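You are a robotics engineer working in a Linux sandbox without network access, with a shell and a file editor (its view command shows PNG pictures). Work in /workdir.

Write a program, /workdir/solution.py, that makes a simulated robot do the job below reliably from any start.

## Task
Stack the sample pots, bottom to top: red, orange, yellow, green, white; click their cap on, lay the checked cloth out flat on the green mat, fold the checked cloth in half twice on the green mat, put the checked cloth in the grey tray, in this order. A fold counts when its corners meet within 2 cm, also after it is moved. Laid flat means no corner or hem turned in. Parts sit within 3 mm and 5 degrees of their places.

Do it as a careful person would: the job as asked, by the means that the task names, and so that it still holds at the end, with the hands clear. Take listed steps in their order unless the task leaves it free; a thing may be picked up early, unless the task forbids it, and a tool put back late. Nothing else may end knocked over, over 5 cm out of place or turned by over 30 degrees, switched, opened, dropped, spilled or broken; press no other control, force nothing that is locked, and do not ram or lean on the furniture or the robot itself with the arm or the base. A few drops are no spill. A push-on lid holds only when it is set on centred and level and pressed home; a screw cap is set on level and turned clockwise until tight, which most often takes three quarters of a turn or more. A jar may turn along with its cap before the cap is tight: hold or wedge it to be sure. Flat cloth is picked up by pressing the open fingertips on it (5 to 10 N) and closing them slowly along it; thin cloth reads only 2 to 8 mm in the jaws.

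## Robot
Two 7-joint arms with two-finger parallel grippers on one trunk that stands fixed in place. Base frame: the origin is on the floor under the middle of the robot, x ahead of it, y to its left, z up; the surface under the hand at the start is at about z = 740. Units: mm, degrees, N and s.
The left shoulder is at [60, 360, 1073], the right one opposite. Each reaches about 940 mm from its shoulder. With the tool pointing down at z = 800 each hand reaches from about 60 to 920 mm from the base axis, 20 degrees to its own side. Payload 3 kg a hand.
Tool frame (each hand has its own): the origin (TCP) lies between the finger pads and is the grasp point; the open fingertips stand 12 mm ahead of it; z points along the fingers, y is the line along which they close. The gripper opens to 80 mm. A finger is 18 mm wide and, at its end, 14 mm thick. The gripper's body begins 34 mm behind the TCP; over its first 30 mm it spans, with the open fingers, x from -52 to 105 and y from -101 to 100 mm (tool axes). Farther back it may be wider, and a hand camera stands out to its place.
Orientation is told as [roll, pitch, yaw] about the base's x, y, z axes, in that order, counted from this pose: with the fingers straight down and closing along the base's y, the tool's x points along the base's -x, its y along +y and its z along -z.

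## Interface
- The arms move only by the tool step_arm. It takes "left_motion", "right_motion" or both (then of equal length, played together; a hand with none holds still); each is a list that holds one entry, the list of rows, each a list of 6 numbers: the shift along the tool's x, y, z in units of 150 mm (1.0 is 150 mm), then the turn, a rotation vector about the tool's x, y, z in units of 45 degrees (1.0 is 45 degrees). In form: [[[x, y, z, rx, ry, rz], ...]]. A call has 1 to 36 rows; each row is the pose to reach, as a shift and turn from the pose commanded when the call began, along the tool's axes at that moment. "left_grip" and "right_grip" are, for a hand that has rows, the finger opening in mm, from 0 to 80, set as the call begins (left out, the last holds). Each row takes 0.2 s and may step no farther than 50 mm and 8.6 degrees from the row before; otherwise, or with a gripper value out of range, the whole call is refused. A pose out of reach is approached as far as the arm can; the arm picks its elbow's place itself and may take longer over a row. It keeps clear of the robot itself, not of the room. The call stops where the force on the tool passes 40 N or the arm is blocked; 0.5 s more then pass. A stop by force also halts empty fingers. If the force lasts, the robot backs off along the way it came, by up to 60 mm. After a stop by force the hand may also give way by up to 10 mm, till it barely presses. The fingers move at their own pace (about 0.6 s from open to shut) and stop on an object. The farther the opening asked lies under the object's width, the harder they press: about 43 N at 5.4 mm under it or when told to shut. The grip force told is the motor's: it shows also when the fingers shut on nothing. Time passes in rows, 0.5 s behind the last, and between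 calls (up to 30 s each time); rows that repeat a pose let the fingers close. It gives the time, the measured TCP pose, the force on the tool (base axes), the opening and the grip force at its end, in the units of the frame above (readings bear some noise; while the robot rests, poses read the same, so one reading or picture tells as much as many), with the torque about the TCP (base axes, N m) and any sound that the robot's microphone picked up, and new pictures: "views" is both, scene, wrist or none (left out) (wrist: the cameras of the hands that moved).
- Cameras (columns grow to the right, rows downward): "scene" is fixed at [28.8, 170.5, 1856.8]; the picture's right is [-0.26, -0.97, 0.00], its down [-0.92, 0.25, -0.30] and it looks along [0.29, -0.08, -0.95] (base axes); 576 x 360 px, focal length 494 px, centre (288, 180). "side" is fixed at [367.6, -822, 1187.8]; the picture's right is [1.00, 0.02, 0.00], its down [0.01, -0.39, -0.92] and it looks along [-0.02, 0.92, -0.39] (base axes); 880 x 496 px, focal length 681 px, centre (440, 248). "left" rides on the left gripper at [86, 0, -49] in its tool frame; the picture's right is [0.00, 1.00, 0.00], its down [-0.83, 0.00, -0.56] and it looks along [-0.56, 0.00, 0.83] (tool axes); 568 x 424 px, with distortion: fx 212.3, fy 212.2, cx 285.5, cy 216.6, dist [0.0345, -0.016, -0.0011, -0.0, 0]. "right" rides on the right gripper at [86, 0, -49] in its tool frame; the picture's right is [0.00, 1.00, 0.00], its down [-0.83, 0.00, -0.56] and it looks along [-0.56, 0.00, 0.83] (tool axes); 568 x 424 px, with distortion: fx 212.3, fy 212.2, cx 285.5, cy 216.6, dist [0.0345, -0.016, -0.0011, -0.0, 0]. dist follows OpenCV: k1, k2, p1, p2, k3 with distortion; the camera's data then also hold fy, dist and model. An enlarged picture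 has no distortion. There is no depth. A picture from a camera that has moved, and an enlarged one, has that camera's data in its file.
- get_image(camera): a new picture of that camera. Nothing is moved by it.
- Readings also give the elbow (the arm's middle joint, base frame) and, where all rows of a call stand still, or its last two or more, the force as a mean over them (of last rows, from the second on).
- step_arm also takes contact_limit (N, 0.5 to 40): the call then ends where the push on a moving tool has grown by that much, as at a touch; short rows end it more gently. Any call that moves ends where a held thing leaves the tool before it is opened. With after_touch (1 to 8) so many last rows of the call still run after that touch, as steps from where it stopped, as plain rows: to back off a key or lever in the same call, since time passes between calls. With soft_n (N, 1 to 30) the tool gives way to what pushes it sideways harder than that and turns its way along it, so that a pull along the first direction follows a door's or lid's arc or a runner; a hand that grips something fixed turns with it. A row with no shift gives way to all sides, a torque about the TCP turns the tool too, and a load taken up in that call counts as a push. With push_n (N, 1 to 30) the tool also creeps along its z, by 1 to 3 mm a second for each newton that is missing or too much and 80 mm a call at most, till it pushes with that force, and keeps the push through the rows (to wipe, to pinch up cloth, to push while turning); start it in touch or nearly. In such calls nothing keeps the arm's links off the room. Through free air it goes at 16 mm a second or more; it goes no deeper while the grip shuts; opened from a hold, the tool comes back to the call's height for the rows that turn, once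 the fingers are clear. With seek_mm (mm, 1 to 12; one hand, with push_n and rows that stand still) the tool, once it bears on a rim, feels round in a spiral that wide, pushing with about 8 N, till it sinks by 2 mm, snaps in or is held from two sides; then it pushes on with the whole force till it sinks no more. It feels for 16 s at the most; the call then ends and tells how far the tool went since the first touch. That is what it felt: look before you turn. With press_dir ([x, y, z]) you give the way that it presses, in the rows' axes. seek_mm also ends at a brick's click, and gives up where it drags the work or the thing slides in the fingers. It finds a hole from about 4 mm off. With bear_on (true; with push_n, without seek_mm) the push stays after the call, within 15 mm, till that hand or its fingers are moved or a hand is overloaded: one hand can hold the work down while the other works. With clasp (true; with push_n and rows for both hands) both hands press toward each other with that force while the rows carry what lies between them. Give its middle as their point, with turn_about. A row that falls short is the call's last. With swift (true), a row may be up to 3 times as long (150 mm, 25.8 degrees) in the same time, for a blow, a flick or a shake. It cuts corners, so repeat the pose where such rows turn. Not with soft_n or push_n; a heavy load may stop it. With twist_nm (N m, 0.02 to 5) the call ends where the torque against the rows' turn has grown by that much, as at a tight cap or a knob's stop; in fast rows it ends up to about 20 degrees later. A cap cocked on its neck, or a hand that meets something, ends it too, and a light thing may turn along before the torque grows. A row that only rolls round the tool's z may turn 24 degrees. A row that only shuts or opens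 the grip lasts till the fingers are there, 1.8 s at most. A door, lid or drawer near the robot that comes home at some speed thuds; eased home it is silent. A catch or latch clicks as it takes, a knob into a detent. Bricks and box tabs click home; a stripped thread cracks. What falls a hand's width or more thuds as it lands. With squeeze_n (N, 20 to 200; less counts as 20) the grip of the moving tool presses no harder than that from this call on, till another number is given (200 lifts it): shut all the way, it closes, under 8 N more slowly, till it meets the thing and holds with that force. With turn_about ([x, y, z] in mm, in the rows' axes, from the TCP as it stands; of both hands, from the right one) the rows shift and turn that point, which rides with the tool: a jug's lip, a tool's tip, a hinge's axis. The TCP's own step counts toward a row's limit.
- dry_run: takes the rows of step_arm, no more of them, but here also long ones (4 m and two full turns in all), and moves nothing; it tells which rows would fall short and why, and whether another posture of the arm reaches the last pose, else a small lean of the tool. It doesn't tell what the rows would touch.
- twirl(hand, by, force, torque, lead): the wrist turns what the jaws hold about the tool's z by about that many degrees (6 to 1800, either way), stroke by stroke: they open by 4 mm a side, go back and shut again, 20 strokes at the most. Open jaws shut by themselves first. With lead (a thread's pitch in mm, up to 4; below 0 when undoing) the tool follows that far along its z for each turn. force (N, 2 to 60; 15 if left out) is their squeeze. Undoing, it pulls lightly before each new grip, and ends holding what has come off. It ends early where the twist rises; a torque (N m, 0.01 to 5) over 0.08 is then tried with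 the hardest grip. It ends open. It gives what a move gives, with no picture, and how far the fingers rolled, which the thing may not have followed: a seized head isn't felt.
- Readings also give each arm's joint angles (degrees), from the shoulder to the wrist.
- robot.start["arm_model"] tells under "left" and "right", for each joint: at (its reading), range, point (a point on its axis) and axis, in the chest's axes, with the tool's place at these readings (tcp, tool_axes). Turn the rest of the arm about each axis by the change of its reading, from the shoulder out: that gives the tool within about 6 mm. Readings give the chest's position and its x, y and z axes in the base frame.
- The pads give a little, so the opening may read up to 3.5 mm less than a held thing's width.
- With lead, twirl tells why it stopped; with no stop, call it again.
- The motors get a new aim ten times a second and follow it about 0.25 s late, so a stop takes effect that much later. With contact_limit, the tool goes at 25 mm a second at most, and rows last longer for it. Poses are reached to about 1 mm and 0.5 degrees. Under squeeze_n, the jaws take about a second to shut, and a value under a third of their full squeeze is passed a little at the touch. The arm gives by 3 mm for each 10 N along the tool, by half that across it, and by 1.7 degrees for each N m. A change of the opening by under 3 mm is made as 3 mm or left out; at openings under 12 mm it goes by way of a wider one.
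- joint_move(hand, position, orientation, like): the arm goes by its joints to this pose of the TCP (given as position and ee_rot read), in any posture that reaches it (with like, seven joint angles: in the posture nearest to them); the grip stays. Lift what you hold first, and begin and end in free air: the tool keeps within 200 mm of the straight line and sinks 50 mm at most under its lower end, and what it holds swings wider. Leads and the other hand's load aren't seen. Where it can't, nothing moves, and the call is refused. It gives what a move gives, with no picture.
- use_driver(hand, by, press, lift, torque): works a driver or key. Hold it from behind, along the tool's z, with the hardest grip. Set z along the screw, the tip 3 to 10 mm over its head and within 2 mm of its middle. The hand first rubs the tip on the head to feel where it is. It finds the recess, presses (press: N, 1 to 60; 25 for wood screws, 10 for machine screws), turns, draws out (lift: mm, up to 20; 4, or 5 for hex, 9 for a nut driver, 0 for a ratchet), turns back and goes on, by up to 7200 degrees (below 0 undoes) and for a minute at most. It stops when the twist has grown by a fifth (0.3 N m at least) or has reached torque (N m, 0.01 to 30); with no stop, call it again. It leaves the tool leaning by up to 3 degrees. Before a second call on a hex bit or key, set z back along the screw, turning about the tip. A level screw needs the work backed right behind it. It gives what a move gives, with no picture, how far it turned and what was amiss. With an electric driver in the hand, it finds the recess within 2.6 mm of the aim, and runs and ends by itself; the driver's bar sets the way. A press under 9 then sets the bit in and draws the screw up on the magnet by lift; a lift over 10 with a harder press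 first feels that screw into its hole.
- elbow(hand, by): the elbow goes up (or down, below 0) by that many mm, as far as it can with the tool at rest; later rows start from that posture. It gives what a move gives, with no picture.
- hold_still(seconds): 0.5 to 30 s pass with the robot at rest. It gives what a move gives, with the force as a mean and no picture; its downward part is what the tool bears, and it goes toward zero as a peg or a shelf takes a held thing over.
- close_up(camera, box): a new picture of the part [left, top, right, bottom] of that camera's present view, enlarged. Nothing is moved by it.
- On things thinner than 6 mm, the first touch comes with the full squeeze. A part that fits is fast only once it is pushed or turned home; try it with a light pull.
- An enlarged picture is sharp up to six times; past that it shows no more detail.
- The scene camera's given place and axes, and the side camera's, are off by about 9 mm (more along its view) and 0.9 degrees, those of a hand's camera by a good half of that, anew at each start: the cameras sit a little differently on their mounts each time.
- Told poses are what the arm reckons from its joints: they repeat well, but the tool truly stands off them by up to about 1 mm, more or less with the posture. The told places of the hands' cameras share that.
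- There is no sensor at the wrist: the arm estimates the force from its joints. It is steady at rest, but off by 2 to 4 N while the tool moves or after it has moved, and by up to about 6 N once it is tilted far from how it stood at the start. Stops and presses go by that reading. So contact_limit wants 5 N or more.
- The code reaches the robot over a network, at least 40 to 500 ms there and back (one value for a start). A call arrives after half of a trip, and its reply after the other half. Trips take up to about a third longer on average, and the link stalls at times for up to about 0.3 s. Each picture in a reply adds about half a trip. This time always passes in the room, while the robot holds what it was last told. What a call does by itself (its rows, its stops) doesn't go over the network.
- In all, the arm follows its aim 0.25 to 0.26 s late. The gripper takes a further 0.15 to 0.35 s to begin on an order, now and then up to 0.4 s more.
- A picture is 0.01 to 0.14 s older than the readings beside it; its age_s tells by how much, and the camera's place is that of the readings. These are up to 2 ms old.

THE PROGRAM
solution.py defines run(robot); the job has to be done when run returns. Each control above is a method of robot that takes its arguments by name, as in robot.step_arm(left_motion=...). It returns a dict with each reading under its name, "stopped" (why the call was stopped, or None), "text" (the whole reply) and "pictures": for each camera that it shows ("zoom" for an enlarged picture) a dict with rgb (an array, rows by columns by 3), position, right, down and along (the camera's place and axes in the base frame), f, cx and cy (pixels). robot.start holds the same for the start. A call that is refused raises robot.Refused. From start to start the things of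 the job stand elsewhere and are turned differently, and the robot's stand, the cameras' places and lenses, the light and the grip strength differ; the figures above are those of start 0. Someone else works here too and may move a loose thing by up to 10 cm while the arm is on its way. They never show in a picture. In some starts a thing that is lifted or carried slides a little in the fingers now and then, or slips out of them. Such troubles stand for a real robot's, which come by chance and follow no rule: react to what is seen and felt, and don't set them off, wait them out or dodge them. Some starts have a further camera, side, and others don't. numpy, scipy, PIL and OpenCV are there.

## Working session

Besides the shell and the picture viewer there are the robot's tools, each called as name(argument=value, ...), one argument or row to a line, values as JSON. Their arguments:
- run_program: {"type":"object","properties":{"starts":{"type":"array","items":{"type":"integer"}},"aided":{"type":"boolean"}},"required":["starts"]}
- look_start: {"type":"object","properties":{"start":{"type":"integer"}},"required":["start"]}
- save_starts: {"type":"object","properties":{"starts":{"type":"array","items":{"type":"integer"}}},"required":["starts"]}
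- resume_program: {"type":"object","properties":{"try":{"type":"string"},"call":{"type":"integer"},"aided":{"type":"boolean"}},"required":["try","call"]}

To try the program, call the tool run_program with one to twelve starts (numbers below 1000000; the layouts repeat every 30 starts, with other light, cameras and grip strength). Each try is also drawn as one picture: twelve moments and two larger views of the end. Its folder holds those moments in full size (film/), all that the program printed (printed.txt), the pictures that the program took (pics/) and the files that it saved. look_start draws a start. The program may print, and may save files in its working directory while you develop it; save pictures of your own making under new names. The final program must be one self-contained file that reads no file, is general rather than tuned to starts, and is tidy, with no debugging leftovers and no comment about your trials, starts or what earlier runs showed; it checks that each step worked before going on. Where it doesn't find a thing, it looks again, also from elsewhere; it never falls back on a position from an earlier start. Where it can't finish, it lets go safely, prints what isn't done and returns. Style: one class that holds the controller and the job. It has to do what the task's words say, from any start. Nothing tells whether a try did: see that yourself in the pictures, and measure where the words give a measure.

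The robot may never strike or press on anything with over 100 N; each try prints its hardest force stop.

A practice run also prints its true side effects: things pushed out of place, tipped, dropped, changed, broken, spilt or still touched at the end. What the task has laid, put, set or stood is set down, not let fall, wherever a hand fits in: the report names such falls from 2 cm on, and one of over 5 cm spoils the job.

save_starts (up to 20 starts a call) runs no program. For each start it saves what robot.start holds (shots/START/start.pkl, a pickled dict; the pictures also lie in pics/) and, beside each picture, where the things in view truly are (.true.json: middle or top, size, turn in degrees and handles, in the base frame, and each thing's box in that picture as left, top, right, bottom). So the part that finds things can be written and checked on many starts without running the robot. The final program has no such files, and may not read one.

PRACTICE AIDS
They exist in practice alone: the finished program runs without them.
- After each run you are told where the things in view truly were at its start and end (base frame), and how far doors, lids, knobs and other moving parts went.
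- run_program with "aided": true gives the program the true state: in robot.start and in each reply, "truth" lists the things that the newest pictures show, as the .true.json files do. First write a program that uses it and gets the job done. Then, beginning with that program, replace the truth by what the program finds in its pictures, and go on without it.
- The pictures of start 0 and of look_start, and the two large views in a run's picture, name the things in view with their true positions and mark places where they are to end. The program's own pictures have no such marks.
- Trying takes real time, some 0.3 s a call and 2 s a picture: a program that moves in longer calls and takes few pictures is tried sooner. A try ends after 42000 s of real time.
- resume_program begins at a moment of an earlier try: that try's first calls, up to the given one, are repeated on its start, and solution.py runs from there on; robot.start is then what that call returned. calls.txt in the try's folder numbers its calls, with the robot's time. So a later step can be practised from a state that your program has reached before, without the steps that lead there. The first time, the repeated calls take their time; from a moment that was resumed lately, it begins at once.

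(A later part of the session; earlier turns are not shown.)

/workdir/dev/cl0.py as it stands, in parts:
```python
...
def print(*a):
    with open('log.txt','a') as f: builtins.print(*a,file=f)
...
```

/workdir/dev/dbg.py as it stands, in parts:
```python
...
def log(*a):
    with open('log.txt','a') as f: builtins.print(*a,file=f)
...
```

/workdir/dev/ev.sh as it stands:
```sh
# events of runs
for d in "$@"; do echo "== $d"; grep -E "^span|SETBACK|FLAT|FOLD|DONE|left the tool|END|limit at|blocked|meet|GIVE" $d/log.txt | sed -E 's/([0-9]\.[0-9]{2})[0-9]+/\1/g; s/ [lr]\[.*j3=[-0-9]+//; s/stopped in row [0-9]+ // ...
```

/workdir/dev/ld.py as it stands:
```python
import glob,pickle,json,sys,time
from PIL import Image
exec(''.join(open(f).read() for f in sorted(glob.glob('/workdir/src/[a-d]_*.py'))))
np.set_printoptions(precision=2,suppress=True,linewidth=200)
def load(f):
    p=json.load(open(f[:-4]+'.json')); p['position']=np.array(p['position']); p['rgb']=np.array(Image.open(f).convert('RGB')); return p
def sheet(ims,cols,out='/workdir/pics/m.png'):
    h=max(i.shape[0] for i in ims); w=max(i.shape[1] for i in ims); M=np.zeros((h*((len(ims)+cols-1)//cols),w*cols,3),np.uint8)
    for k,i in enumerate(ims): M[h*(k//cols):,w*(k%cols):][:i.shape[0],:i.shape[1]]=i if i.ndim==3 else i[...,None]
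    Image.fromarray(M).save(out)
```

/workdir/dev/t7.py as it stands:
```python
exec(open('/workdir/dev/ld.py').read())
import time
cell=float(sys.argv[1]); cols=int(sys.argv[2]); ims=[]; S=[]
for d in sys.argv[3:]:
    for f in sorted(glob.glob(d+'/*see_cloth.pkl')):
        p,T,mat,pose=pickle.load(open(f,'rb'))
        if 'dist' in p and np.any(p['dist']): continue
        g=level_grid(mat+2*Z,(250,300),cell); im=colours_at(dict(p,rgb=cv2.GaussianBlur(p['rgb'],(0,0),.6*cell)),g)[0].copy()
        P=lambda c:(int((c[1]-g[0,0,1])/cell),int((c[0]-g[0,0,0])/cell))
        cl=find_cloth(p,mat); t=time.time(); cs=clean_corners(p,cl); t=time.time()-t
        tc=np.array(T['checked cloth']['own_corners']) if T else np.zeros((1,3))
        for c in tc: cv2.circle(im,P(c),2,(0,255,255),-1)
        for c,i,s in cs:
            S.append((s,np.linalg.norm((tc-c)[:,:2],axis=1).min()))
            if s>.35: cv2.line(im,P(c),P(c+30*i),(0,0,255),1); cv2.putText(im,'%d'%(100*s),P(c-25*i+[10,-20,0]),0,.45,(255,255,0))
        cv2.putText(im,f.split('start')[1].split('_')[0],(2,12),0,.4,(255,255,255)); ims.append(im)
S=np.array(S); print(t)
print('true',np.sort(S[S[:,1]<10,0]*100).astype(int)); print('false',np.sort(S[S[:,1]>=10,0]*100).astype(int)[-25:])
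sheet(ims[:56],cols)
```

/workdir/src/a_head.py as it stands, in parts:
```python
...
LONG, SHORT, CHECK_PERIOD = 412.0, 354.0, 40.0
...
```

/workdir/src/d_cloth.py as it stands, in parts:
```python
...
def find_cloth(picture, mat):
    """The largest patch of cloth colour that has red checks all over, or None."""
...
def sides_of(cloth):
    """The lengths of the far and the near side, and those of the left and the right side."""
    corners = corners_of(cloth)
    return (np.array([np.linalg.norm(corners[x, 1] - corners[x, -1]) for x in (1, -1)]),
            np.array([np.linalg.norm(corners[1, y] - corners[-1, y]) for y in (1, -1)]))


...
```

run_program(
  starts=[0,3,7,9,13,15,18,19],
  aided=true,
)

```text
start 0: the program ran to its end; ended at 257 s after 129 calls; force stops 0; side effects: none; picture: runs/032_start0/film.png
truly, at the start (base frame, mm): red sample pot middle [400.0, -55.0, 760.0], turned -60.0 degrees; orange sample pot middle [297.0, -209.0, 760.0], turned -106.0 degrees; yellow sample pot middle [383.0, -254.0, 760.0], turned -173.0 degrees; green sample pot middle [391.0, -165.0, 760.0], turned -12.0 degrees; white sample pot middle [306.0, -25.0, 760.0], turned -89.0 degrees; black pot cap middle [299.0, -120.0, 748.0], turned -164.0 degrees; checked cloth middle [446.0, 252.0, 763.0], its own corners [[419.0, 197.0, 741.0], [489.0, 141.0, 741.0], [401.0, 228.0, 800.0], [364.0, 399.0, 741.0]], 19% lying open; green mat top [498.0, 295.0, 740.0], turned -90.0 degrees; grey tray top [573.0, -145.0, 744.0], turned -90.0 degrees; grey tray middle [573.0, -145.0, 755.0], turned -90.0 degrees
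truly, at the end (base frame, mm): red sample pot middle [400.0, -55.0, 760.0], turned -60.0 degrees; orange sample pot middle [297.0, -209.0, 760.0], turned -106.0 degrees; yellow sample pot middle [383.0, -254.0, 760.0], turned -173.0 degrees; green sample pot middle [391.0, -165.0, 760.0], turned -12.0 degrees; white sample pot middle [306.0, -25.0, 760.0], turned -89.0 degrees; black pot cap middle [299.0, -120.0, 748.0], turned -164.0 degrees; checked cloth middle [513.0, 325.0, 742.0], its own corners [[340.0, 115.0, 741.0], [685.0, 136.0, 741.0], [688.0, 530.0, 741.0], [346.0, 517.0, 748.0]], 95% lying open; green mat top [498.0, 295.0, 740.0], turned -90.0 degrees; grey tray top [573.0, -145.0, 744.0], turned -90.0 degrees; grey tray middle [573.0, -145.0, 755.0], turned -90.0 degrees

start 3: the program ran to its end; ended at 370 s after 189 calls; force stops 0; side effects: checked cloth is still touched; picture: runs/032_start3/film.png
truly, at the start (base frame, mm): red sample pot middle [404.0, -155.0, 760.0], turned -146.0 degrees; orange sample pot middle [307.0, -307.0, 760.0], turned 158.0 degrees; yellow sample pot middle [388.0, -306.0, 760.0], turned -86.0 degrees; green sample pot middle [391.0, -233.0, 760.0], turned -90.0 degrees; white sample pot middle [314.0, -147.0, 760.0], turned 46.0 degrees; black pot cap middle [311.0, -230.0, 748.0], turned 179.0 degrees; checked cloth middle [459.0, 93.0, 766.0], its own corners [[442.0, 54.0, 741.0], [490.0, -5.0, 743.0], [411.0, 74.0, 766.0], [412.0, 249.0, 741.0]], 16% lying open; green mat top [498.0, 195.0, 740.0], turned -90.0 degrees; grey tray top [573.0, -245.0, 744.0], turned -90.0 degrees; grey tray middle [573.0, -245.0, 755.0], turned -90.0 degrees
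truly, at the end (base frame, mm): red sample pot middle [404.0, -155.0, 760.0], turned -146.0 degrees; orange sample pot middle [307.0, -307.0, 760.0], turned 158.0 degrees; yellow sample pot middle [388.0, -306.0, 760.0], turned -86.0 degrees; green sample pot middle [391.0, -233.0, 760.0], turned -90.0 degrees; white sample pot middle [314.0, -147.0, 760.0], turned 46.0 degrees; black pot cap middle [311.0, -230.0, 748.0], turned 179.0 degrees; checked cloth middle [492.0, 230.0, 742.0], its own corners [[667.0, 34.0, 741.0], [701.0, 379.0, 753.0], [384.0, 414.0, 743.0], [340.0, 75.0, 770.0]], 87% lying open; green mat top [498.0, 195.0, 740.0], turned -90.0 degrees; grey tray top [573.0, -245.0, 744.0], turned -90.0 degrees; yellow t-shirt middle [392.0, 644.0, 770.0], its own corners (two of the hem, then the upper outer ends) [[314.0, 665.0, 742.0], [380.0, 616.0, 744.0], [379.0, 559.0, 741.0], [337.0, 734.0, 741.0]], the middle of its top edge [490.0, 620.0, 749.0], 17% lying open; grey tray middle [573.0, -245.0, 755.0], turned -90.0 degrees

start 7: the program ran to its end; ended at 578 s after 262 calls; force stops 0; side effects: checked cloth is still touched; picture: runs/032_start7/film.png
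truly, at the start (base frame, mm): red sample pot middle [394.0, 50.0, 760.0], turned 6.0 degrees; orange sample pot middle [303.0, -157.0, 760.0], turned -87.0 degrees; yellow sample pot middle [383.0, -128.0, 760.0], turned -92.0 degrees; green sample pot middle [397.0, -49.0, 760.0], turned 36.0 degrees; white sample pot middle [307.0, 37.0, 760.0], turned -125.0 degrees; black pot cap middle [302.0, -61.0, 748.0], turned 5.0 degrees; checked cloth middle [445.0, 388.0, 763.0], its own corners [[411.0, 348.0, 741.0], [492.0, 271.0, 744.0], [400.0, 348.0, 741.0], [386.0, 559.0, 743.0]], 19% lying open; grey tray top [573.0, -45.0, 744.0], turned -90.0 degrees; grey tray middle [573.0, -45.0, 755.0], turned -90.0 degrees
truly, at the end (base frame, mm): red sample pot middle [395.0, 50.0, 760.0], turned 5.0 degrees; orange sample pot middle [303.0, -157.0, 760.0], turned -87.0 degrees; yellow sample pot middle [383.0, -128.0, 760.0], turned -92.0 degrees; green sample pot middle [397.0, -49.0, 760.0], turned 36.0 degrees; white sample pot middle [307.0, 38.0, 760.0], turned -124.0 degrees; black pot cap middle [302.0, -61.0, 748.0], turned 5.0 degrees; checked cloth middle [388.0, 366.0, 746.0], its own corners [[341.0, 131.0, 774.0], [454.0, 346.0, 747.0], [374.0, 632.0, 741.0], [594.0, 366.0, 750.0]], 60% lying open; green mat top [498.0, 395.0, 740.0], turned -90.0 degrees; grey tray top [573.0, -45.0, 744.0], turned -90.0 degrees; grey tray middle [573.0, -45.0, 755.0], turned -90.0 degrees; yellow t-shirt middle [391.0, 845.0, 770.0], its own corners (two of the hem, then the upper outer ends) [[314.0, 866.0, 742.0], [380.0, 816.0, 744.0], [380.0, 758.0, 741.0], [336.0, 934.0, 741.0]], the middle of its top edge [490.0, 820.0, 749.0], 17% lying open

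start 9: the program ran to its end; ended at 518 s after 236 calls; force stops 0; side effects: none; picture: runs/032_start9/film.png
truly, at the start (base frame, mm): red sample pot middle [386.0, 20.0, 760.0], turned -73.0 degrees; orange sample pot middle [315.0, -199.0, 760.0], turned 72.0 degrees; yellow sample pot middle [406.0, -162.0, 760.0], turned -93.0 degrees; green sample pot middle [413.0, -77.0, 760.0], turned -88.0 degrees; white sample pot middle [262.0, 60.0, 760.0], turned 131.0 degrees; black pot cap middle [288.0, -67.0, 748.0], turned -142.0 degrees; checked cloth middle [490.0, 308.0, 764.0], its own corners [[453.0, 265.0, 741.0], [519.0, 190.0, 741.0], [453.0, 317.0, 784.0], [506.0, 480.0, 741.0]], 19% lying open; grey tray top [573.0, -95.0, 744.0], turned -90.0 degrees; grey tray middle [573.0, -95.0, 755.0], turned -90.0 degrees
truly, at the end (base frame, mm): red sample pot middle [386.0, 20.0, 760.0], turned -73.0 degrees; orange sample pot middle [315.0, -199.0, 760.0], turned 72.0 degrees; yellow sample pot middle [406.0, -162.0, 760.0], turned -93.0 degrees; green sample pot middle [413.0, -77.0, 760.0], turned -88.0 degrees; white sample pot middle [263.0, 60.0, 760.0], turned 131.0 degrees; black pot cap middle [288.0, -67.0, 748.0], turned -142.0 degrees; checked cloth middle [512.0, 312.0, 742.0], its own corners [[681.0, 519.0, 745.0], [348.0, 502.0, 749.0], [344.0, 101.0, 749.0], [684.0, 127.0, 741.0]], 95% lying open; green mat top [498.0, 345.0, 740.0], turned -90.0 degrees; grey tray top [573.0, -95.0, 744.0], turned -90.0 degrees; grey tray middle [573.0, -95.0, 755.0], turned -90.0 degrees; yellow t-shirt middle [391.0, 795.0, 770.0], its own corners (two of the hem, then the upper outer ends) [[314.0, 816.0, 742.0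], [380.0, 766.0, 744.0], [379.0, 709.0, 741.0], [336.0, 884.0, 741.0]], the middle of its top edge [490.0, 770.0, 749.0], 17% lying open

start 13: the program ran to its end; ended at 422 s after 191 calls; force stops 0; side effects: checked cloth is still touched; picture: runs/032_start13/film.png
truly, at the start (base frame, mm): red sample pot middle [400.0, -21.0, 760.0], turned -39.0 degrees; orange sample pot middle [317.0, -235.0, 760.0], turned -104.0 degrees; yellow sample pot middle [407.0, -229.0, 760.0], turned -97.0 degrees; green sample pot middle [372.0, -146.0, 760.0], turned -90.0 degrees; white sample pot middle [297.0, -1.0, 760.0], turned -86.0 degrees; black pot cap middle [286.0, -140.0, 748.0], turned 157.0 degrees; checked cloth middle [414.0, 301.0, 761.0], its own corners [[395.0, 262.0, 741.0], [483.0, 210.0, 741.0], [353.0, 311.0, 741.0], [399.0, 489.0, 743.0]], 24% lying open; green mat top [498.0, 295.0, 740.0], turned -90.0 degrees; grey tray top [573.0, -145.0, 744.0], turned -90.0 degrees; grey tray middle [573.0, -145.0, 755.0], turned -90.0 degrees; yellow t-shirt middle [391.0, 745.0, 770.0], its own corners (two of the hem, then the upper outer ends) [[314.0, 766.0, 742.0], [380.0, 716.0, 744.0], [379.0, 659.0, 741.0], [336.0, 834.0, 741.0]], the middle of its top edge [490.0, 720.0, 749.0], 17% lying open
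truly, at the end (base frame, mm): red sample pot middle [401.0, -21.0, 760.0], turned -39.0 degrees; orange sample pot middle [317.0, -235.0, 760.0], turned -104.0 degrees; yellow sample pot middle [407.0, -229.0, 760.0], turned -97.0 degrees; green sample pot middle [372.0, -146.0, 760.0], turned -90.0 degrees; white sample pot middle [297.0, -1.0, 760.0], turned -86.0 degrees; black pot cap middle [286.0, -140.0, 748.0], turned 157.0 degrees; checked cloth middle [502.0, 323.0, 742.0], its own corners [[335.0, 535.0, 747.0], [683.0, 506.0, 750.0], [657.0, 140.0, 766.0], [326.0, 129.0, 749.0]], 97% lying open; green mat top [498.0, 295.0, 740.0], turned -90.0 degrees; grey tray top [573.0, -145.0, 744.0], turned -90.0 degrees; grey tray middle [573.0, -145.0, 755.0], turned -90.0 degrees; yellow t-shirt middle [391.0, 745.0, 770.0], its own corners (two of the hem, then the upper outer ends) [[314.0, 766.0, 742.0], [380.0, 716.0, 744.0], [379.0, 659.0, 741.0], [336.0, 834.0, 741.0]], the middle of its top edge [490.0, 720.0, 749.0], 17% lying open

start 15: the program ran to its end; ended at 370 s after 192 calls; force stops 0; side effects: checked cloth is still touched; picture: runs/032_start15/film.png
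truly, at the start (base frame, mm): red sample pot middle [401.0, -118.0, 760.0], turned -76.0 degrees; orange sample pot middle [314.0, -325.0, 760.0], turned -94.0 degrees; yellow sample pot middle [399.0, -311.0, 760.0], turned -105.0 degrees; green sample pot middle [391.0, -213.0, 760.0], turned -176.0 degrees; white sample pot middle [299.0, -105.0, 760.0], turned 33.0 degrees; black pot cap middle [300.0, -225.0, 748.0], turned 90.0 degrees; checked cloth middle [437.0, 205.0, 765.0], its own corners [[424.0, 166.0, 741.0], [497.0, 114.0, 742.0], [389.0, 197.0, 773.0], [390.0, 382.0, 741.0]], 18% lying open; green mat top [498.0, 195.0, 740.0], turned -90.0 degrees; grey tray top [573.0, -245.0, 744.0], turned -90.0 degrees; grey tray middle [573.0, -245.0, 755.0], turned -90.0 degrees; yellow t-shirt middle [392.0, 644.0, 770.0], its own corners (two of the hem, then the upper outer ends) [[314.0, 665.0, 742.0], [380.0, 616.0, 744.0], [379.0, 559.0, 741.0], [337.0, 734.0, 741.0]], the middle of its top edge [490.0, 620.0, 749.0], 17% lying open
truly, at the end (base frame, mm): red sample pot middle [401.0, -118.0, 760.0], turned -76.0 degrees; orange sample pot middle [314.0, -325.0, 760.0], turned -94.0 degrees; yellow sample pot middle [399.0, -311.0, 760.0], turned -105.0 degrees; green sample pot middle [391.0, -213.0, 760.0], turned -176.0 degrees; white sample pot middle [299.0, -105.0, 760.0], turned 33.0 degrees; black pot cap middle [300.0, -225.0, 748.0], turned 90.0 degrees; checked cloth middle [402.0, 236.0, 747.0], its own corners [[566.0, 291.0, 742.0], [295.0, 450.0, 752.0], [580.0, 187.0, 741.0], [339.0, -5.0, 763.0]], 50% lying open; green mat top [498.0, 195.0, 740.0], turned -90.0 degrees; grey tray top [573.0, -245.0, 744.0], turned -90.0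 degrees; yellow t-shirt middle [392.0, 644.0, 770.0], its own corners (two of the hem, then the upper outer ends) [[314.0, 665.0, 742.0], [380.0, 616.0, 744.0], [379.0, 559.0, 741.0], [337.0, 734.0, 741.0]], the middle of its top edge [490.0, 620.0, 749.0], 17% lying open; grey tray middle [573.0, -245.0, 755.0], turned -90.0 degrees

start 18: the program ran to its end; ended at 412 s after 214 calls; force stops 0; side effects: checked cloth is still touched; picture: runs/032_start18/film.png
truly, at the start (base frame, mm): red sample pot middle [409.0, -18.0, 760.0], turned -89.0 degrees; orange sample pot middle [302.0, -277.0, 760.0], turned -150.0 degrees; yellow sample pot middle [396.0, -226.0, 760.0], turned 165.0 degrees; green sample pot middle [368.0, -137.0, 760.0], turned -38.0 degrees; white sample pot middle [307.0, -9.0, 760.0], turned -45.0 degrees; black pot cap middle [274.0, -120.0, 748.0], turned 140.0 degrees; checked cloth middle [413.0, 290.0, 766.0], its own corners [[378.0, 261.0, 741.0], [457.0, 184.0, 741.0], [371.0, 227.0, 756.0], [360.0, 468.0, 741.0]], 18% lying open; green mat top [498.0, 295.0, 740.0], turned -90.0 degrees; grey tray top [573.0, -145.0, 744.0], turned -90.0 degrees; grey tray middle [573.0, -145.0, 755.0], turned -90.0 degrees; yellow t-shirt middle [392.0, 744.0, 770.0], its own corners (two of the hem, then the upper outer ends) [[314.0, 765.0, 742.0], [380.0, 716.0, 744.0], [379.0, 659.0, 741.0], [337.0, 834.0, 741.0]], the middle of its top edge [490.0, 720.0, 749.0], 17% lying open
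truly, at the end (base frame, mm): red sample pot middle [409.0, -18.0, 760.0], turned -89.0 degrees; orange sample pot middle [302.0, -277.0, 760.0], turned -150.0 degrees; yellow sample pot middle [396.0, -226.0, 760.0], turned 165.0 degrees; green sample pot middle [368.0, -137.0, 760.0], turned -38.0 degrees; white sample pot middle [307.0, -9.0, 760.0], turned -45.0 degrees; black pot cap middle [274.0, -120.0, 748.0], turned 140.0 degrees; checked cloth middle [363.0, 319.0, 756.0], its own corners [[325.0, 437.0, 741.0], [374.0, 329.0, 746.0], [365.0, 233.0, 743.0], [425.0, 204.0, 759.0]], 24% lying open; green mat top [498.0, 295.0, 740.0], turned -90.0 degrees; grey tray top [573.0, -145.0, 744.0], turned -90.0 degrees; yellow t-shirt middle [392.0, 744.0, 770.0], its own corners (two of the hem, then the upper outer ends) [[314.0, 765.0, 742.0], [380.0, 716.0, 744.0], [379.0, 659.0, 741.0], [337.0, 834.0, 741.0]], the middle of its top edge [490.0, 720.0, 749.0], 17% lying open; grey tray middle [573.0, -145.0, 755.0], turned -90.0 degrees

start 19: the program ran to its end; ended at 493 s after 222 calls; force stops 0; side effects: none; picture: runs/032_start19/film.png
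truly, at the start (base frame, mm): red sample pot middle [382.0, 46.0, 760.0], turned -80.0 degrees; orange sample pot middle [320.0, -136.0, 760.0], turned -97.0 degrees; yellow sample pot middle [410.0, -119.0, 760.0], turned 91.0 degrees; green sample pot middle [381.0, -33.0, 760.0], turned -95.0 degrees; white sample pot middle [299.0, 30.0, 760.0], turned 19.0 degrees; black pot cap middle [305.0, -48.0, 748.0], turned -99.0 degrees; checked cloth middle [419.0, 317.0, 766.0], its own corners [[392.0, 266.0, 741.0], [475.0, 218.0, 742.0], [384.0, 277.0, 785.0], [322.0, 428.0, 741.0]], 16% lying open; green mat top [498.0, 395.0, 740.0], turned -90.0 degrees; grey tray top [573.0, -45.0, 744.0], turned -90.0 degrees; grey tray middle [573.0, -45.0, 755.0], turned -90.0 degrees; yellow t-shirt middle [392.0, 844.0, 770.0], its own corners (two of the hem, then the upper outer ends) [[314.0, 865.0, 742.0], [381.0, 816.0, 744.0], [380.0, 759.0, 741.0], [337.0, 934.0, 741.0]], the middle of its top edge [490.0, 820.0, 749.0], 17% lying open
truly, at the end (base frame, mm): red sample pot middle [382.0, 46.0, 760.0], turned -80.0 degrees; orange sample pot middle [320.0, -136.0, 760.0], turned -97.0 degrees; yellow sample pot middle [410.0, -119.0, 760.0], turned 91.0 degrees; green sample pot middle [381.0, -33.0, 760.0], turned -95.0 degrees; white sample pot middle [299.0, 30.0, 760.0], turned 19.0 degrees; black pot cap middle [305.0, -48.0, 748.0], turned -99.0 degrees; checked cloth middle [536.0, 359.0, 750.0], its own corners [[615.0, 213.0, 748.0], [326.0, 300.0, 752.0], [665.0, 266.0, 741.0], [486.0, 535.0, 764.0]], 41% lying open; green mat top [498.0, 395.0, 740.0], turned -90.0 degrees; grey tray top [573.0, -45.0, 744.0], turned -90.0 degrees; grey tray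 middle [573.0, -45.0, 755.0], turned -90.0 degrees; yellow t-shirt middle [392.0, 844.0, 770.0], its own corners (two of the hem, then the upper outer ends) [[314.0, 865.0, 742.0], [381.0, 816.0, 744.0], [380.0, 759.0, 741.0], [337.0, 934.0, 741.0]], the middle of its top edge [490.0, 820.0, 749.0], 17% lying open
```

```bash
cd /workdir; sh dev/ev.sh $(dev/L); sed -i 's/ims\[:30\]/ims[:56]/' dev/t7.py; python3 dev/t7.py 3 8 $(dev/L) >/dev/null
```

```text
== runs/032_start0
span 371.31;span 373.90;#106 199.6 pinch<lay_flat (left hand): left the tool;span 354.50;FLAT;
== runs/032_start13
span 502.10;span 328.00;#121 260.0 take_two_corners<spread right hand out of reach, : row 10 (row 10: the arm would meet the other arm; short by 6.0 mm and 0.0 degrees);#127 275.4 take_two_corners<spread right hand out of reach, : row 10 (row 10: the arm would meet the other arm; short by 11.0 mm and 1.0 degrees);span 504.90;span 388.70;span 341.70;GIVE the cloth did not come to lie flat;
== runs/032_start15
span 471.40;span 369.50;span 472.40;span 385.30;span 504.90;GIVE the cloth did not come to lie flat;
== runs/032_start18
span 362.80;span 375.30;#108 205.2 pinch<lay_flat (left hand): left the tool;SETBACK the cloth could not be pinched up;#163 314.3 take_two_corners<spread right hand out of reach, : row 10 (row 10: the arm would meet the other arm; short by 11.0 mm and 1.0 degrees);#169 328.9 take_two_corners<spread right hand out of reach, : row 10 (row 10: the arm would meet the other arm; short by 15.0 mm and 1.0 degrees);span 295.20;#206 395.5 pinch<spread (left hand): left the tool;span 275.41;GIVE the cloth did not come to lie flat;
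== runs/032_start19
span 449.91;span 316.70;span 503.00;span 336.10;#173 376.1 take_two_corners<spread right hand out of reach, : row 8 (row 8: the arm would meet the other arm; short by 21.0 mm and 1.0 degrees);#176 378.7 pinch<take_two_corners right hand out of reach, : row 2 (row 2: the arm would meet the other arm; short by 36.0 mm and 7.0 degrees);#178 380.2 press<pinch right hand out of reach, : row 1 (row 1: the arm would meet the other arm; short by 24.0 mm and 3.0 degrees);#179 381.7 press<pinch right hand out of reach, : row 3 (row 3: the arm would meet the other arm; short by 3.0 mm and 0.0 degrees);#180 382.9 press<pinch right hand out of reach, : row 2 (row 2: the arm would meet the other arm; short by 3.0 mm and 0.0 degrees);SETBACK the cloth could not be pinched up;GIVE the cloth did not come to lie flat;
== runs/032_start3
#42 69.1 pinch<take_two_corners right hand out of reach, : row 6 (row 6: the arm would meet the other arm; short by 14.0 mm and 3.0 degrees);#44 70.9 press<pinch right hand out of reach, : row 1 (row 1: the arm would meet the other arm; short by 22.0 mm and 3.0 degrees) stops so far: 1 (lef;SETBACK (left hand): the arm was blocked (arm near the other arm); the commanded pose is now the measured one;span 502.60;span 390.90;span 504.00;span 345.00;GIVE the cloth did not come to lie flat;
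== runs/032_start7
span 502.10;span 308.00;SETBACK the cloth could not be pinched up;#215 475.3 stretch<fling (right hand): left the tool;SETBACK the cloth slipped out of a hand;span 447.20;GIVE the cloth did not come to lie flat;
== runs/032_start9
#44 84.8 press<pinch right hand out of reach, : row 4 (row 4: the arm would meet the other arm; short by 7.0 mm and 1.0 degrees);#45 87.1 press<pinch right hand out of reach, : row 5 (row 5: the arm would meet the other arm; short by 5.0 mm and 1.0 degrees);#46 88.6 press<pinch right hand out of reach, : row 3 (row 3: the arm would meet the other arm; short by 4.0 mm and 1.0 degrees);#47 89.8 press<pinch right hand out of reach, : row 2 (row 2: the arm would meet the other arm; short by 3.0 mm and 1.0 degrees);#48 91.2 press<pinch right hand out of reach, : row 3 (row 3: the arm would meet the other arm; short by 5.0 mm and 1.0 degrees);#60 117.6 press<pinch right hand out of reach, : row 2 (row 2: the arm would meet the other arm; short by 23.0 mm and 4.0 degrees);#61 119.0 press<pinch right hand out of reach, : row 3 (row 3: the arm would meet the other arm; short by 3.0 mm and 0.0 degrees);#62 120.3 press<pinch right hand out of reach, : row 2 (row 2: the arm would meet the other arm; short by 3.0 mm and 0.0 degrees);#63 121.7 press<pinch right hand out of reach, : row 3 (row 3: the arm would meet the other arm; short by 4.0 mm and 1.0 degrees);#77 151.3 press<pinch right hand out of reach, : row 2 (row 2: the arm would meet the other arm; short by 17.0 mm and 2.0 degrees);#78 152.7 press<pinch right hand out of reach, : row 3 (row 3: the arm would meet the other arm; short by 4.0 mm and 0.0 degrees);#79 154.1 press<pinch right hand out of reach, : row 3 (row 3: the arm would meet the other arm; short by 4.0 mm and 1.0 degrees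);#80 155.6 press<pinch right hand out of reach, : row 3 (row 3: the arm would meet the other arm; short by 4.0 mm and 1.0 degrees);#81 156.8 press<pinch right hand out of reach, : row 2 (row 2: the arm would meet the other arm; short by 3.0 mm and 0.0 degrees);SETBACK the cloth could not be pinched up;span 503.40;span 326.90;span 384.30;span 339.80;GIVE the cloth did not come to lie flat;
```

View /workdir/pics/m.png

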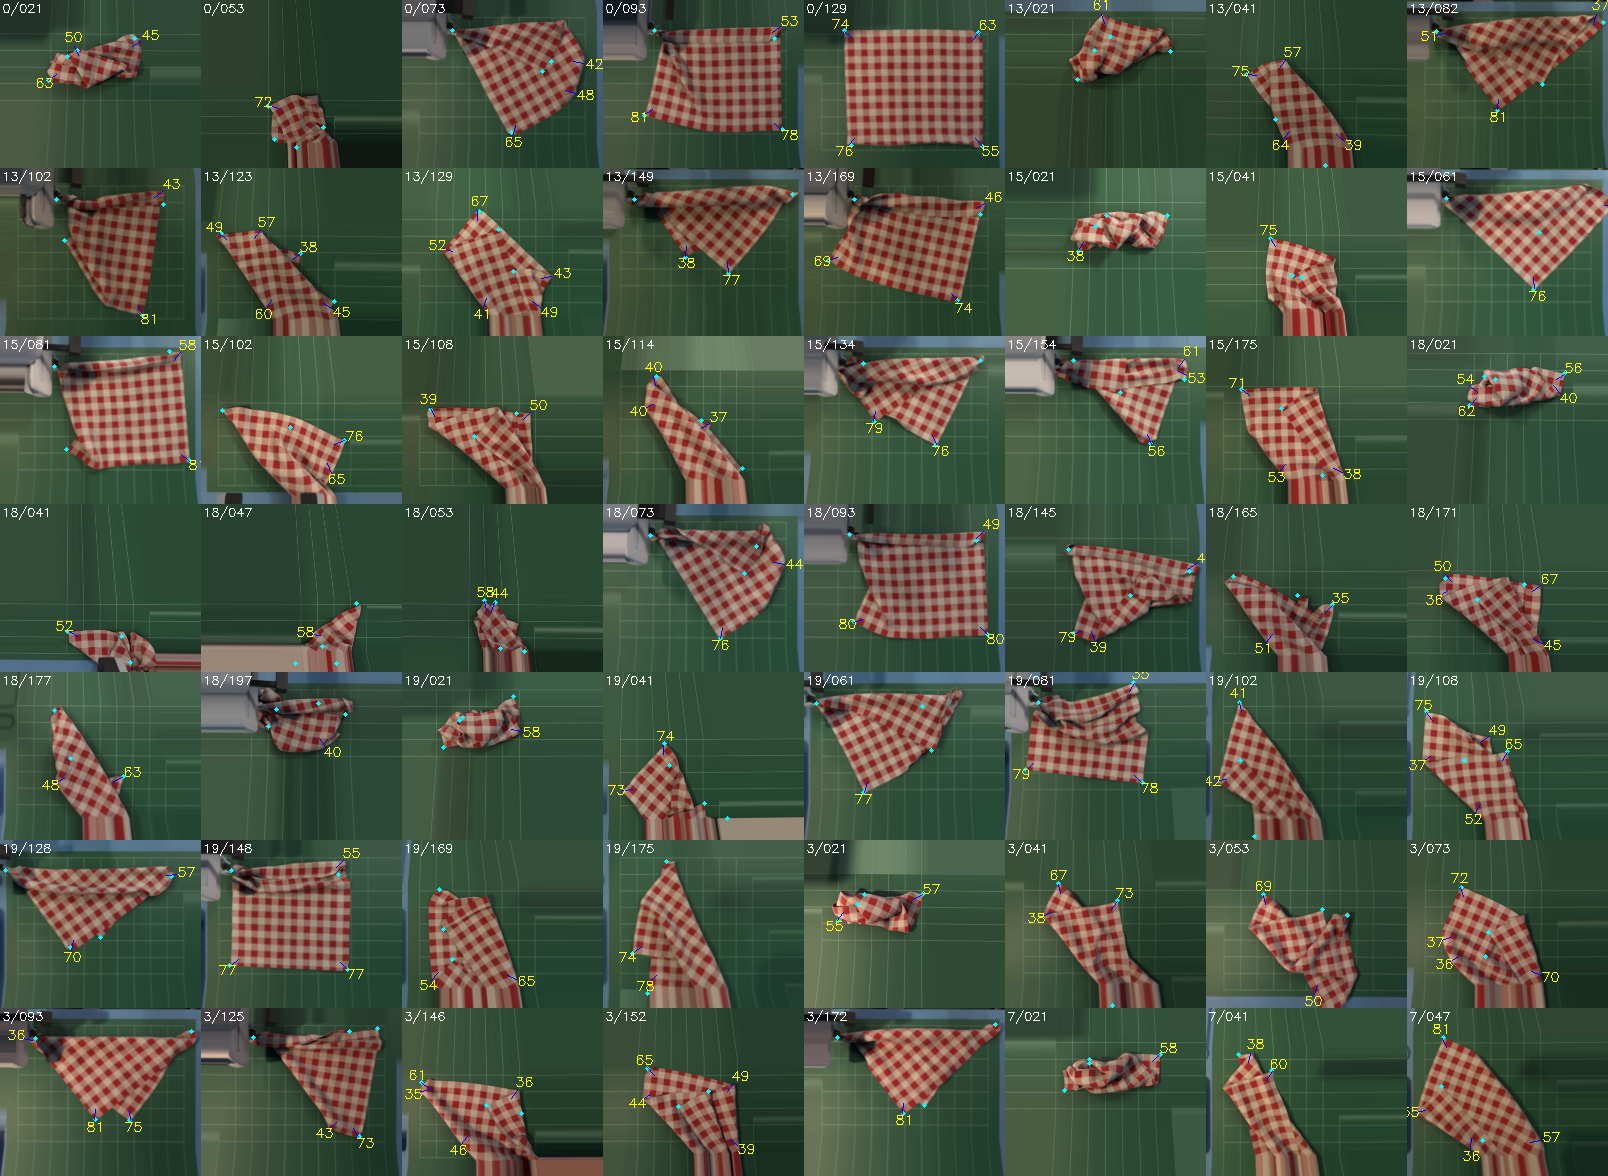

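```bash
cd /workdir && cat > dev/lg.sh <<'EOF'
# usage: lg.sh dir from to
awk -v a=$2 -v b=$3 '/^#/{n=substr($1,2)+0} n>=a&&n<=b' $1/log.txt | sed -E 's/([0-9])\.[0-9]? *([] ])/\1\2/1; s/([0-9]\.[0-9]{2})[0-9]+/\1/g; s/ +/ /g; s/<[a-z_]+//; s/ j3=[-0-9]+//g' | python3 -c "
import sys,re
for l in sys.stdin: print(re.sub(r'\[[^\[\]]*\]',lambda m:re.sub(r'\.\d*','',m.group(0)),l.rstrip())[:190])"
EOF
sh dev/lg.sh runs/032_start18 96 122; echo; grep -h -B1 "could not be" runs/032_start7/log.txt | cut -c1-150; python3 - <<'EOF'
import glob,re,numpy as np
for f in sorted(glob.glob('/workdir/runs/032_*/log.txt')):
    L=None;prev=''
    for l in open(f):
        m=re.search(r' l\[([^\]]*)\]',l)
        if m: L=np.array(m.group(1).split(),float)
        m=re.search(r' r\[([^\]]*)\] \[([^\]]*)\]',l)
        if m and prev.startswith('edge right') and ' l[' not in l and L[0]>740:
            R=np.array(m.group(1).split(),float); d=L[:2]-[60,360]; d/=np.linalg.norm(d); v=R[:2]-[60,360]
            print(f[18:25],int(v@d),int(v[0]*d[1]-v[1]*d[0]),m.group(2).split()[2],'MEET' if 'meet' in l else '',end='; ')
        prev=l
EOF
```

```text
#96 177 pinch l[631 512 851] [ 1 15 90] F-1.4 o34.3 g0 r[591 168 851] [ 1 15 57 ] F1.4 o33.9 g0 right hand out of reach, : row 21 (row 21: the arm is stretched; short by 14.0 mm and 8.0 degr
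edge left -3.00
edge right 1.50
#99 178 press l[632 511 809] [ 1 15 90] F-1.4 o34.3 g0 r[593 167 830] [ 1 15 58] F1.2 o33.9 g0 right hand out of reach, : row 2 (row 2: the arm is stretched; short by 21.0 mm and 2.0 degrees
#100 186 press l[633 511 756] [ 1 15 91] F-0.9 o34.3 g0
#101 187 press l[634 511 755] [ 1 15 91] F-0.3 o34.3 g0 stopped in row 3 (left hand):
#102 191 press r[594 167 807] [ 1 14 60] F0.4 o33.9 g0 right hand out of reach, : row 17 (row 17: the arm is stretched; short by 3.0 mm and 0.0 degrees)
#103 194 press r[596 165 788] [ 1 14 61] F1.7 o33.9 g0 right hand out of reach, : row 15 (row 15: the arm is stretched; short by 3.0 mm and 0.0 degrees)
#104 200 press l[633 511 755] [ 1 14 90] F6.7 o34.1 g0 r[595 165 826] [ 1 14 61] F0.2 o33.9 g0
#105 201 pinch l[634 511 755] [ 1 14 90] F6.5 o29.5 g0 r[595 165 826] [ 1 14 61] F0.5 o28.8 g0
#106 202 pinch l[634 511 755] [ 1 14 91 ] F6.9 o22.2 g1 r[595 165 826 ] [ 1 14 61] F0.3 o23.8 g0
#107 203 pinch l[634 511 755] [ 1 14 91] F5.8 o18.7 g4 r[595 165 826] [ 1 14 61] F0.4 o18.7 g0
#108 205 pinch l[635 511 755] [ 1 14 91] F0.9 o11.2 g1 r[595 165 826] [ 1 14 61] F0.5 o13.9 g0 stopped in row 1 (left hand): the held thing left the tool
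#109 206 pinch l[634 511 755] [ 1 14 91 ] F2.6 o0.0 g16 r[597 166 812] [ 1 14 62] F2.2 o0.0 g16 right hand out of reach, : row 1 (row 1: the arm is stretched; short by 7.0 mm and 0.0 degrees
#110 207 pinch l[629 511 851] [ 1 14 91 ] F-1.2 o38.1 g0 r[597 165 877] [ 1 14 62] F0.1 o38.1 g0
edge left -5.00
edge right 0.99
#113 209 press l[632 511 802] [ 1 14 91 ] F-1.3 o38.1 g0 r[597 166 832] [ 1 14 63] F1.4 o38.1 g0 right hand out of reach, : row 3 (row 3: the arm is stretched; short by 22.0 mm and 0.0 degre
#114 216 press l[633 510 755] [ 1 14 91 ] F0.0 o38.1 g0 stopped in row 33 (left hand):
#115 220 press r[597 166 811] [ 1 14 63] F1.0 o38.1 g0 right hand out of reach, : row 16 (row 16: the arm is stretched; short by 3.0 mm and 0.0 degrees)
#116 223 press r[597 165 791] [ 1 14 64] F1.2 o38.1 g0 right hand out of reach, : row 15 (row 15: the arm is stretched; short by 3.0 mm and 0.0 degrees)
#117 229 press l[634 511 755] [ 1 15 90] F7.1 o38.1 g0 r[596 165 833] [ 1 14 64] F1.0 o38.1 g0
#118 230 pinch l[634 511 755] [ 1 15 90] F6.8 o33.2 g1 r[596 165 833] [ 1 14 64] F0.9 o33.0 g0
#119 232 pinch l[634 511 755] [ 1 14 91 ] F6.7 o28.6 g1 r[596 165 833] [ 1 14 64] F0.7 o27.9 g0
#120 233 pinch l[634 511 755] [ 1 15 90] F6.7 o23.1 g1 r[596 165 832] [ 1 14 64] F0.7 o23.1 g0
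#121 234 pinch l[634 511 755] [ 1 15 91 ] F5.0 o17.8 g0 r[596 165 832] [ 1 14 64] F0.4 o18.0 g0
#122 236 pinch l[635 511 755] [ 1 15 91 ] F5.1 o13.2 g0 r[596 165 833] [ 1 14 64] F0.5 o13.0 g0

#161 349.9 pinch<take_two_corners r[481.3 262.  988.8] [ 0.3 14.3 20. ] F-1.3 o0.0 g29 j3=8 
SETBACK the cloth could not be pinched up
start0/ 492 182 -14.7 ; start13 462 199 -0.9 ; start13 385 259 -9.3 ; start13 312 158 -85.8 ; start15 418 240 -56.9 ; start15 411 313 24.6 ; start15 368 329 -36.7 ; start18 479 143 -81.4 ; start18 494 221 22.7 ; start19 403 118 -89. ; start19 293 226 -52. ; start19 458 205 0.7 MEET; start19 493 220 35.5 ; start19 493 218 36.9 ; start3/ 420 156 36.1 MEET; start3/ 353 280 -67.5 ; start3/ 387 302 -50. ; start7/ 265 178 -68.1 ; start7/ 453 189 2.8 ; start7/ 428 142 14.9 ; start7/ 419 139 17.6 ; start7/ 494 232 13.6 ; start7/ 413 172 -58. ; start9/ 420 141 32.4 MEET; start9/ 411 138 37.2 MEET; start9/ 406 134 40.9 MEET; start9/ 313 175 -80.5 ; start9/ 462 264 6.8 ; 
```

```bash
cd /workdir && cat > dev/pin.py <<'EOF'
import glob,re,sys,numpy as np
# pinch statistics: hand r yaw start-opening force -> final opening
for d in sys.argv[1:]:
    out=[]; cur={}
    L=open(d+'/log.txt').read().split('\n')
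    for i,l in enumerate(L):
        hs={m[0]:(np.array(m[1].split(),float),float(m[2].split()[2]),float(m[3]),float(m[4]),m[5]) for m in re.findall(r' ([lr])\[([^\]]*)\] \[([^\]]*)\] F(\S+) o(\S+) g(\S+)',l)}
        low=bool(hs) and min(v[0][2] for v in hs.values())<800
        if ' pinch<' in l and low:
            for h,v in hs.items(): cur.setdefault(h,[]).append(v+(('L' if 'left the tool' in l else 'S' if 'limit' in l else '') if '('+h in l else '',))
        else:
            for h,v in cur.items(): out.append(f"{h}{np.hypot(v[0][0][0]-60,v[0][0][1]-(360 if h=='l' else -360)):.0f} {v[0][3]+5:.0f} z{v[0][0][2]-740:.0f} F{v[0][2]:.0f}{''.join(x[5] for x in v)}>{v[-1][3]}g{v[-1][4]}")
            cur={}
    print(d[5:],'; '.join(out))
EOF
python3 dev/pin.py runs/031_* runs/032_*; ls runs/002_start0 runs/003_start0 | head -30; cut -c1-150 runs/002_start0/printed.txt | head -20
```

```text
031_start0 l312 38 z16 F10S>2.3g42; r676 38 z16 F6>3.0g42; l421 38 z15 F10>3.0g5
031_start1 l393 38 z16 F7>2.4g20; r678 38 z17 F6>0.0g16; r673 43 z17 F7>3.9g21; l415 39 z15 F8>4.7g6
031_start13 l330 38 z16 F8>8.7g22; r661 38 z16 F5>1.9g26; l328 38 z15 F9>9.2g24
031_start3 l377 38 z16 F11>3.4g5; r602 38 z16 F6>2.7g23; l435 38 z15 F9>2.7g3; l561 34 z15 F8L>0.0g17; r585 35 z15 F8>6.1g5; l577 38 z15 F8>3.0g3
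031_start7 l381 38 z16 F11>2.6g10; r757 38 z16 F3>2.4g6; l430 38 z16 F11>1.9g16
031_start8 l373 38 z16 F11>1.9g45; r721 38 z15 F4>2.7g10; l520 38 z15 F9>3.8g11
032_start0 l469 38 z20 F12>0.0g31; l483 42 z20 F10>2.0g43; r761 38 z16 F6>1.7g43; l581 38 z16 F9>2.3g43; l587 34 z15 F8L>2.3g43; r743 35 z15 F7>0.0g32; r744 38 z15 F4>2.3g43
032_start13 l395 38 z19 F4>4.6g3; r634 42 z16 F7>2.7g5; l513 38 z16 F6>2.2g7; l616 38 z16 F7>1.8g26; r669 38 z15 F8>3.6g4; l488 38 z16 F6>2.2g26; l577 34 z15 F4>6.0g3; r649 34 z15 F8>5.1g4
032_start15 l489 38 z19 F8>4.6g12; r612 38 z15 F3>2.8g5; l546 38 z16 F7>3.8g5; l561 38 z16 F6>3.0g5; r553 39 z15 F7>3.0g4; l509 38 z16 F9>3.6g4; l501 38 z16 F7>3.1g6; r512 38 z15 F7>1.9g37
032_start18 l423 39 z21 F7>7.5g8; r782 38 z17 F5>1.8g21; l581 38 z16 F7>2.2g21; l594 34 z15 F6L>0.0g16; r750 34 z87 F0>0.0g16; l594 38 z15 F7>3.5g2; r751 38 z93 F1>0.0g17; l592 39 z16 F5>2.0g22; r738 38 z16 F5>4.4g4; l400 38 z16 F8L>8.4g21
032_start19 l370 38 z16 F9>4.8g6; r764 38 z15 F4>2.0g24; l542 38 z16 F7>2.4g6; l510 38 z15 F6>3.2g3; r611 38 z15 F8>5.6g4; l507 38 z15 F5>4.1g4; l580 38 z16 F5>2.4g6; r749 42 z55 F2>0.0g19
032_start3 l377 38 z16 F10>3.4g3; l469 38 z16 F10>3.0g3; r541 38 z14 F8>3.4g4; l522 39 z16 F8>4.2g2; l531 42 z16 F7>3.0g6; l565 38 z16 F7>2.3g24; r544 38 z15 F8>3.0g4; l523 38 z16 F9>4.2g4
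032_start7 l381 39 z16 F10>1.9g40; r635 38 z15 F4>1.9g40; l520 38 z16 F10>2.2g16; l500 38 z16 F9>1.9g41; l614 38 z18 F7>3.7g6; r746 38 z16 F4>2.7g5; l544 38 z20 F8>2.4g40; r729 38 z15 F4>1.5g40
032_start9 l455 38 z16 F7>1.8g41; l378 38 z16 F19>3.1g5; r654 38 z16 F6>2.6g14; l492 38 z16 F10>2.6g8; l461 38 z16 F8>1.8g41; r686 38 z16 F6>2.3g5; l607 34 z14 F6>2.1g41; r770 34 z15 F4>1.8g41
runs/002_start0:
00_a.pkl
01_b.pkl
02_c.pkl
03_c.pkl
04_d.pkl
05_d.pkl
06_e.pkl
07_e.pkl
08_e.pkl
09_e.pkl
10_e.pkl
11_d.pkl
12_e.pkl
13_e.pkl
14_e.pkl
15_e.pkl
16_d.pkl
calls.txt
film
film.png
pics
printed.txt
solution.py

runs/003_start0:
calls.txt
film
film.png
pics
['Refused', 'start']
move {'right': ([329.7, -140.4, 959.7], [-0.1, 14.8, -0.2], [1.6, 0.4, 0.9], 79.9), 'left': ([469.9, 269.7, 1050.5], [0.2, 34.1, 0.1], [0.5, 0.6, 2.3]
time_s: 2.0
left_position: [469.9, 269.7, 1050.5]
left_ee_rot: [0.2, 34.1, 0.1]
left_force: [0.5, 0.6, 2.3]
left_moment: [0.01, -0.17, -0.01]
left_opening: 79.9
left_gripper_force: 0.0
left_joint angles: [2.5, 0.5, 7.3, 119.0, 5.3, 94.2, 8.6]
left_elbow: [143.9, 346.0, 1388.1]
right_position: [329.7, -140.4, 959.7]
right_ee_rot: [-0.1, 14.8, -0.2]
right_force: [1.6, 0.4, 0.9]
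right_moment: [-0.23, 0.17, 0.06]
right_opening: 79.9
right_gripper_force: 0.0
right_joint angles: [27.5, -18.4, 8.2, 154.2, 13.1, 57.0, 26.8]
right_elbow: [35.1, -359.8, 1398.9]
left joints allow a turn about the tool's z of: [210.0, -110.0]
```

```bash
cd /workdir && ls runs/032_start9/film | tail -4; python3 - <<'EOF'
exec(open('/workdir/dev/ld.py').read())
p,T,mat,pose=pickle.load(open('runs/032_start0/129_see_cloth.pkl','rb'))
print(sides_of(find_cloth(p,mat)), len(find_cloth(p,mat))/LONG/SHORT, T['checked cloth'])
ims=[p['rgb']]
for s in (9,13):
    im=np.array(Image.open(f'runs/032_start{s}/film.png').convert('RGB'))[600:,:640]; ims.append(cv2.resize(im[50:270,130:430],None,fx=1.9,fy=1.9,interpolation=cv2.INTER_CUBIC))
sheet(ims,3)
EOF
sh dev/lg.sh runs/032_start0 119 126
```

```text
08_277s.png
09_345s.png
10_431s.png
11_518s.png
(array([406.89, 405.58]), array([344.24, 343.31])) 0.9805071032856125 {'name': 'checked cloth', 'centre': [513.0, 325.0, 742.0], 'corners': [[340.0, 115.0, 741.0], [678.0, 128.0, 751.0], [688.0, 530.0, 741.0], [346.0, 517.0, 748.0]], 'top_z': 755.0, 'own_corners': [[340.0, 115.0, 741.0], [685.0, 136.0, 741.0], [688.0, 530.0, 741.0], [346.0, 517.0, 748.0]], 'lies_open': 0.95}
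#119 230 stretch l[ 608 481 1143] [-0 15 90] F0.8 o2.3 g43 r[ 610 159 1138] [ 0 14 -90] F-1.0 o2.3 g43
#120 233 stretch l[ 610 497 1140] [ 0 15 89] F-0.2 o2.3 g43 r[ 609 142 1140 ] [ 0 15 -90] F0.8 o2.3 g43 stopped in row 9 (right hand):
span 354.50
#121 235 lay_flat l[639 496 779] [ 5 14 91] F1.4 o2.3 g43 r[639 142 778] [ -5 14 -91] F-0.2 o2.3 g43
#122 236 lay_flat l[660 496 759] [ 5 14 91] F1.7 o2.3 g43 r[661 144 760] [ -4 14 -91] F1.8 o2.3 g42
#123 242 lay_flat l[659 497 759] [ 5 14 91] F1.4 o14.2 g0 r[661 145 759] [ -4 14 -91] F1.6 o14.2 g0
#124 243 lay_flat l[689 497 766] [ 5 14 91] F0.7 o14.2 g0 r[690 144 765] [ -4 14 -91] F1.6 o14.2 g0
#125 247 park r[ 480 -185 1048] [0 0 0] F1.2 o14.2 g0
#126 252 untwist r[ 479 -185 1048] [0 0 0] F2.0 o14.2 g0
```

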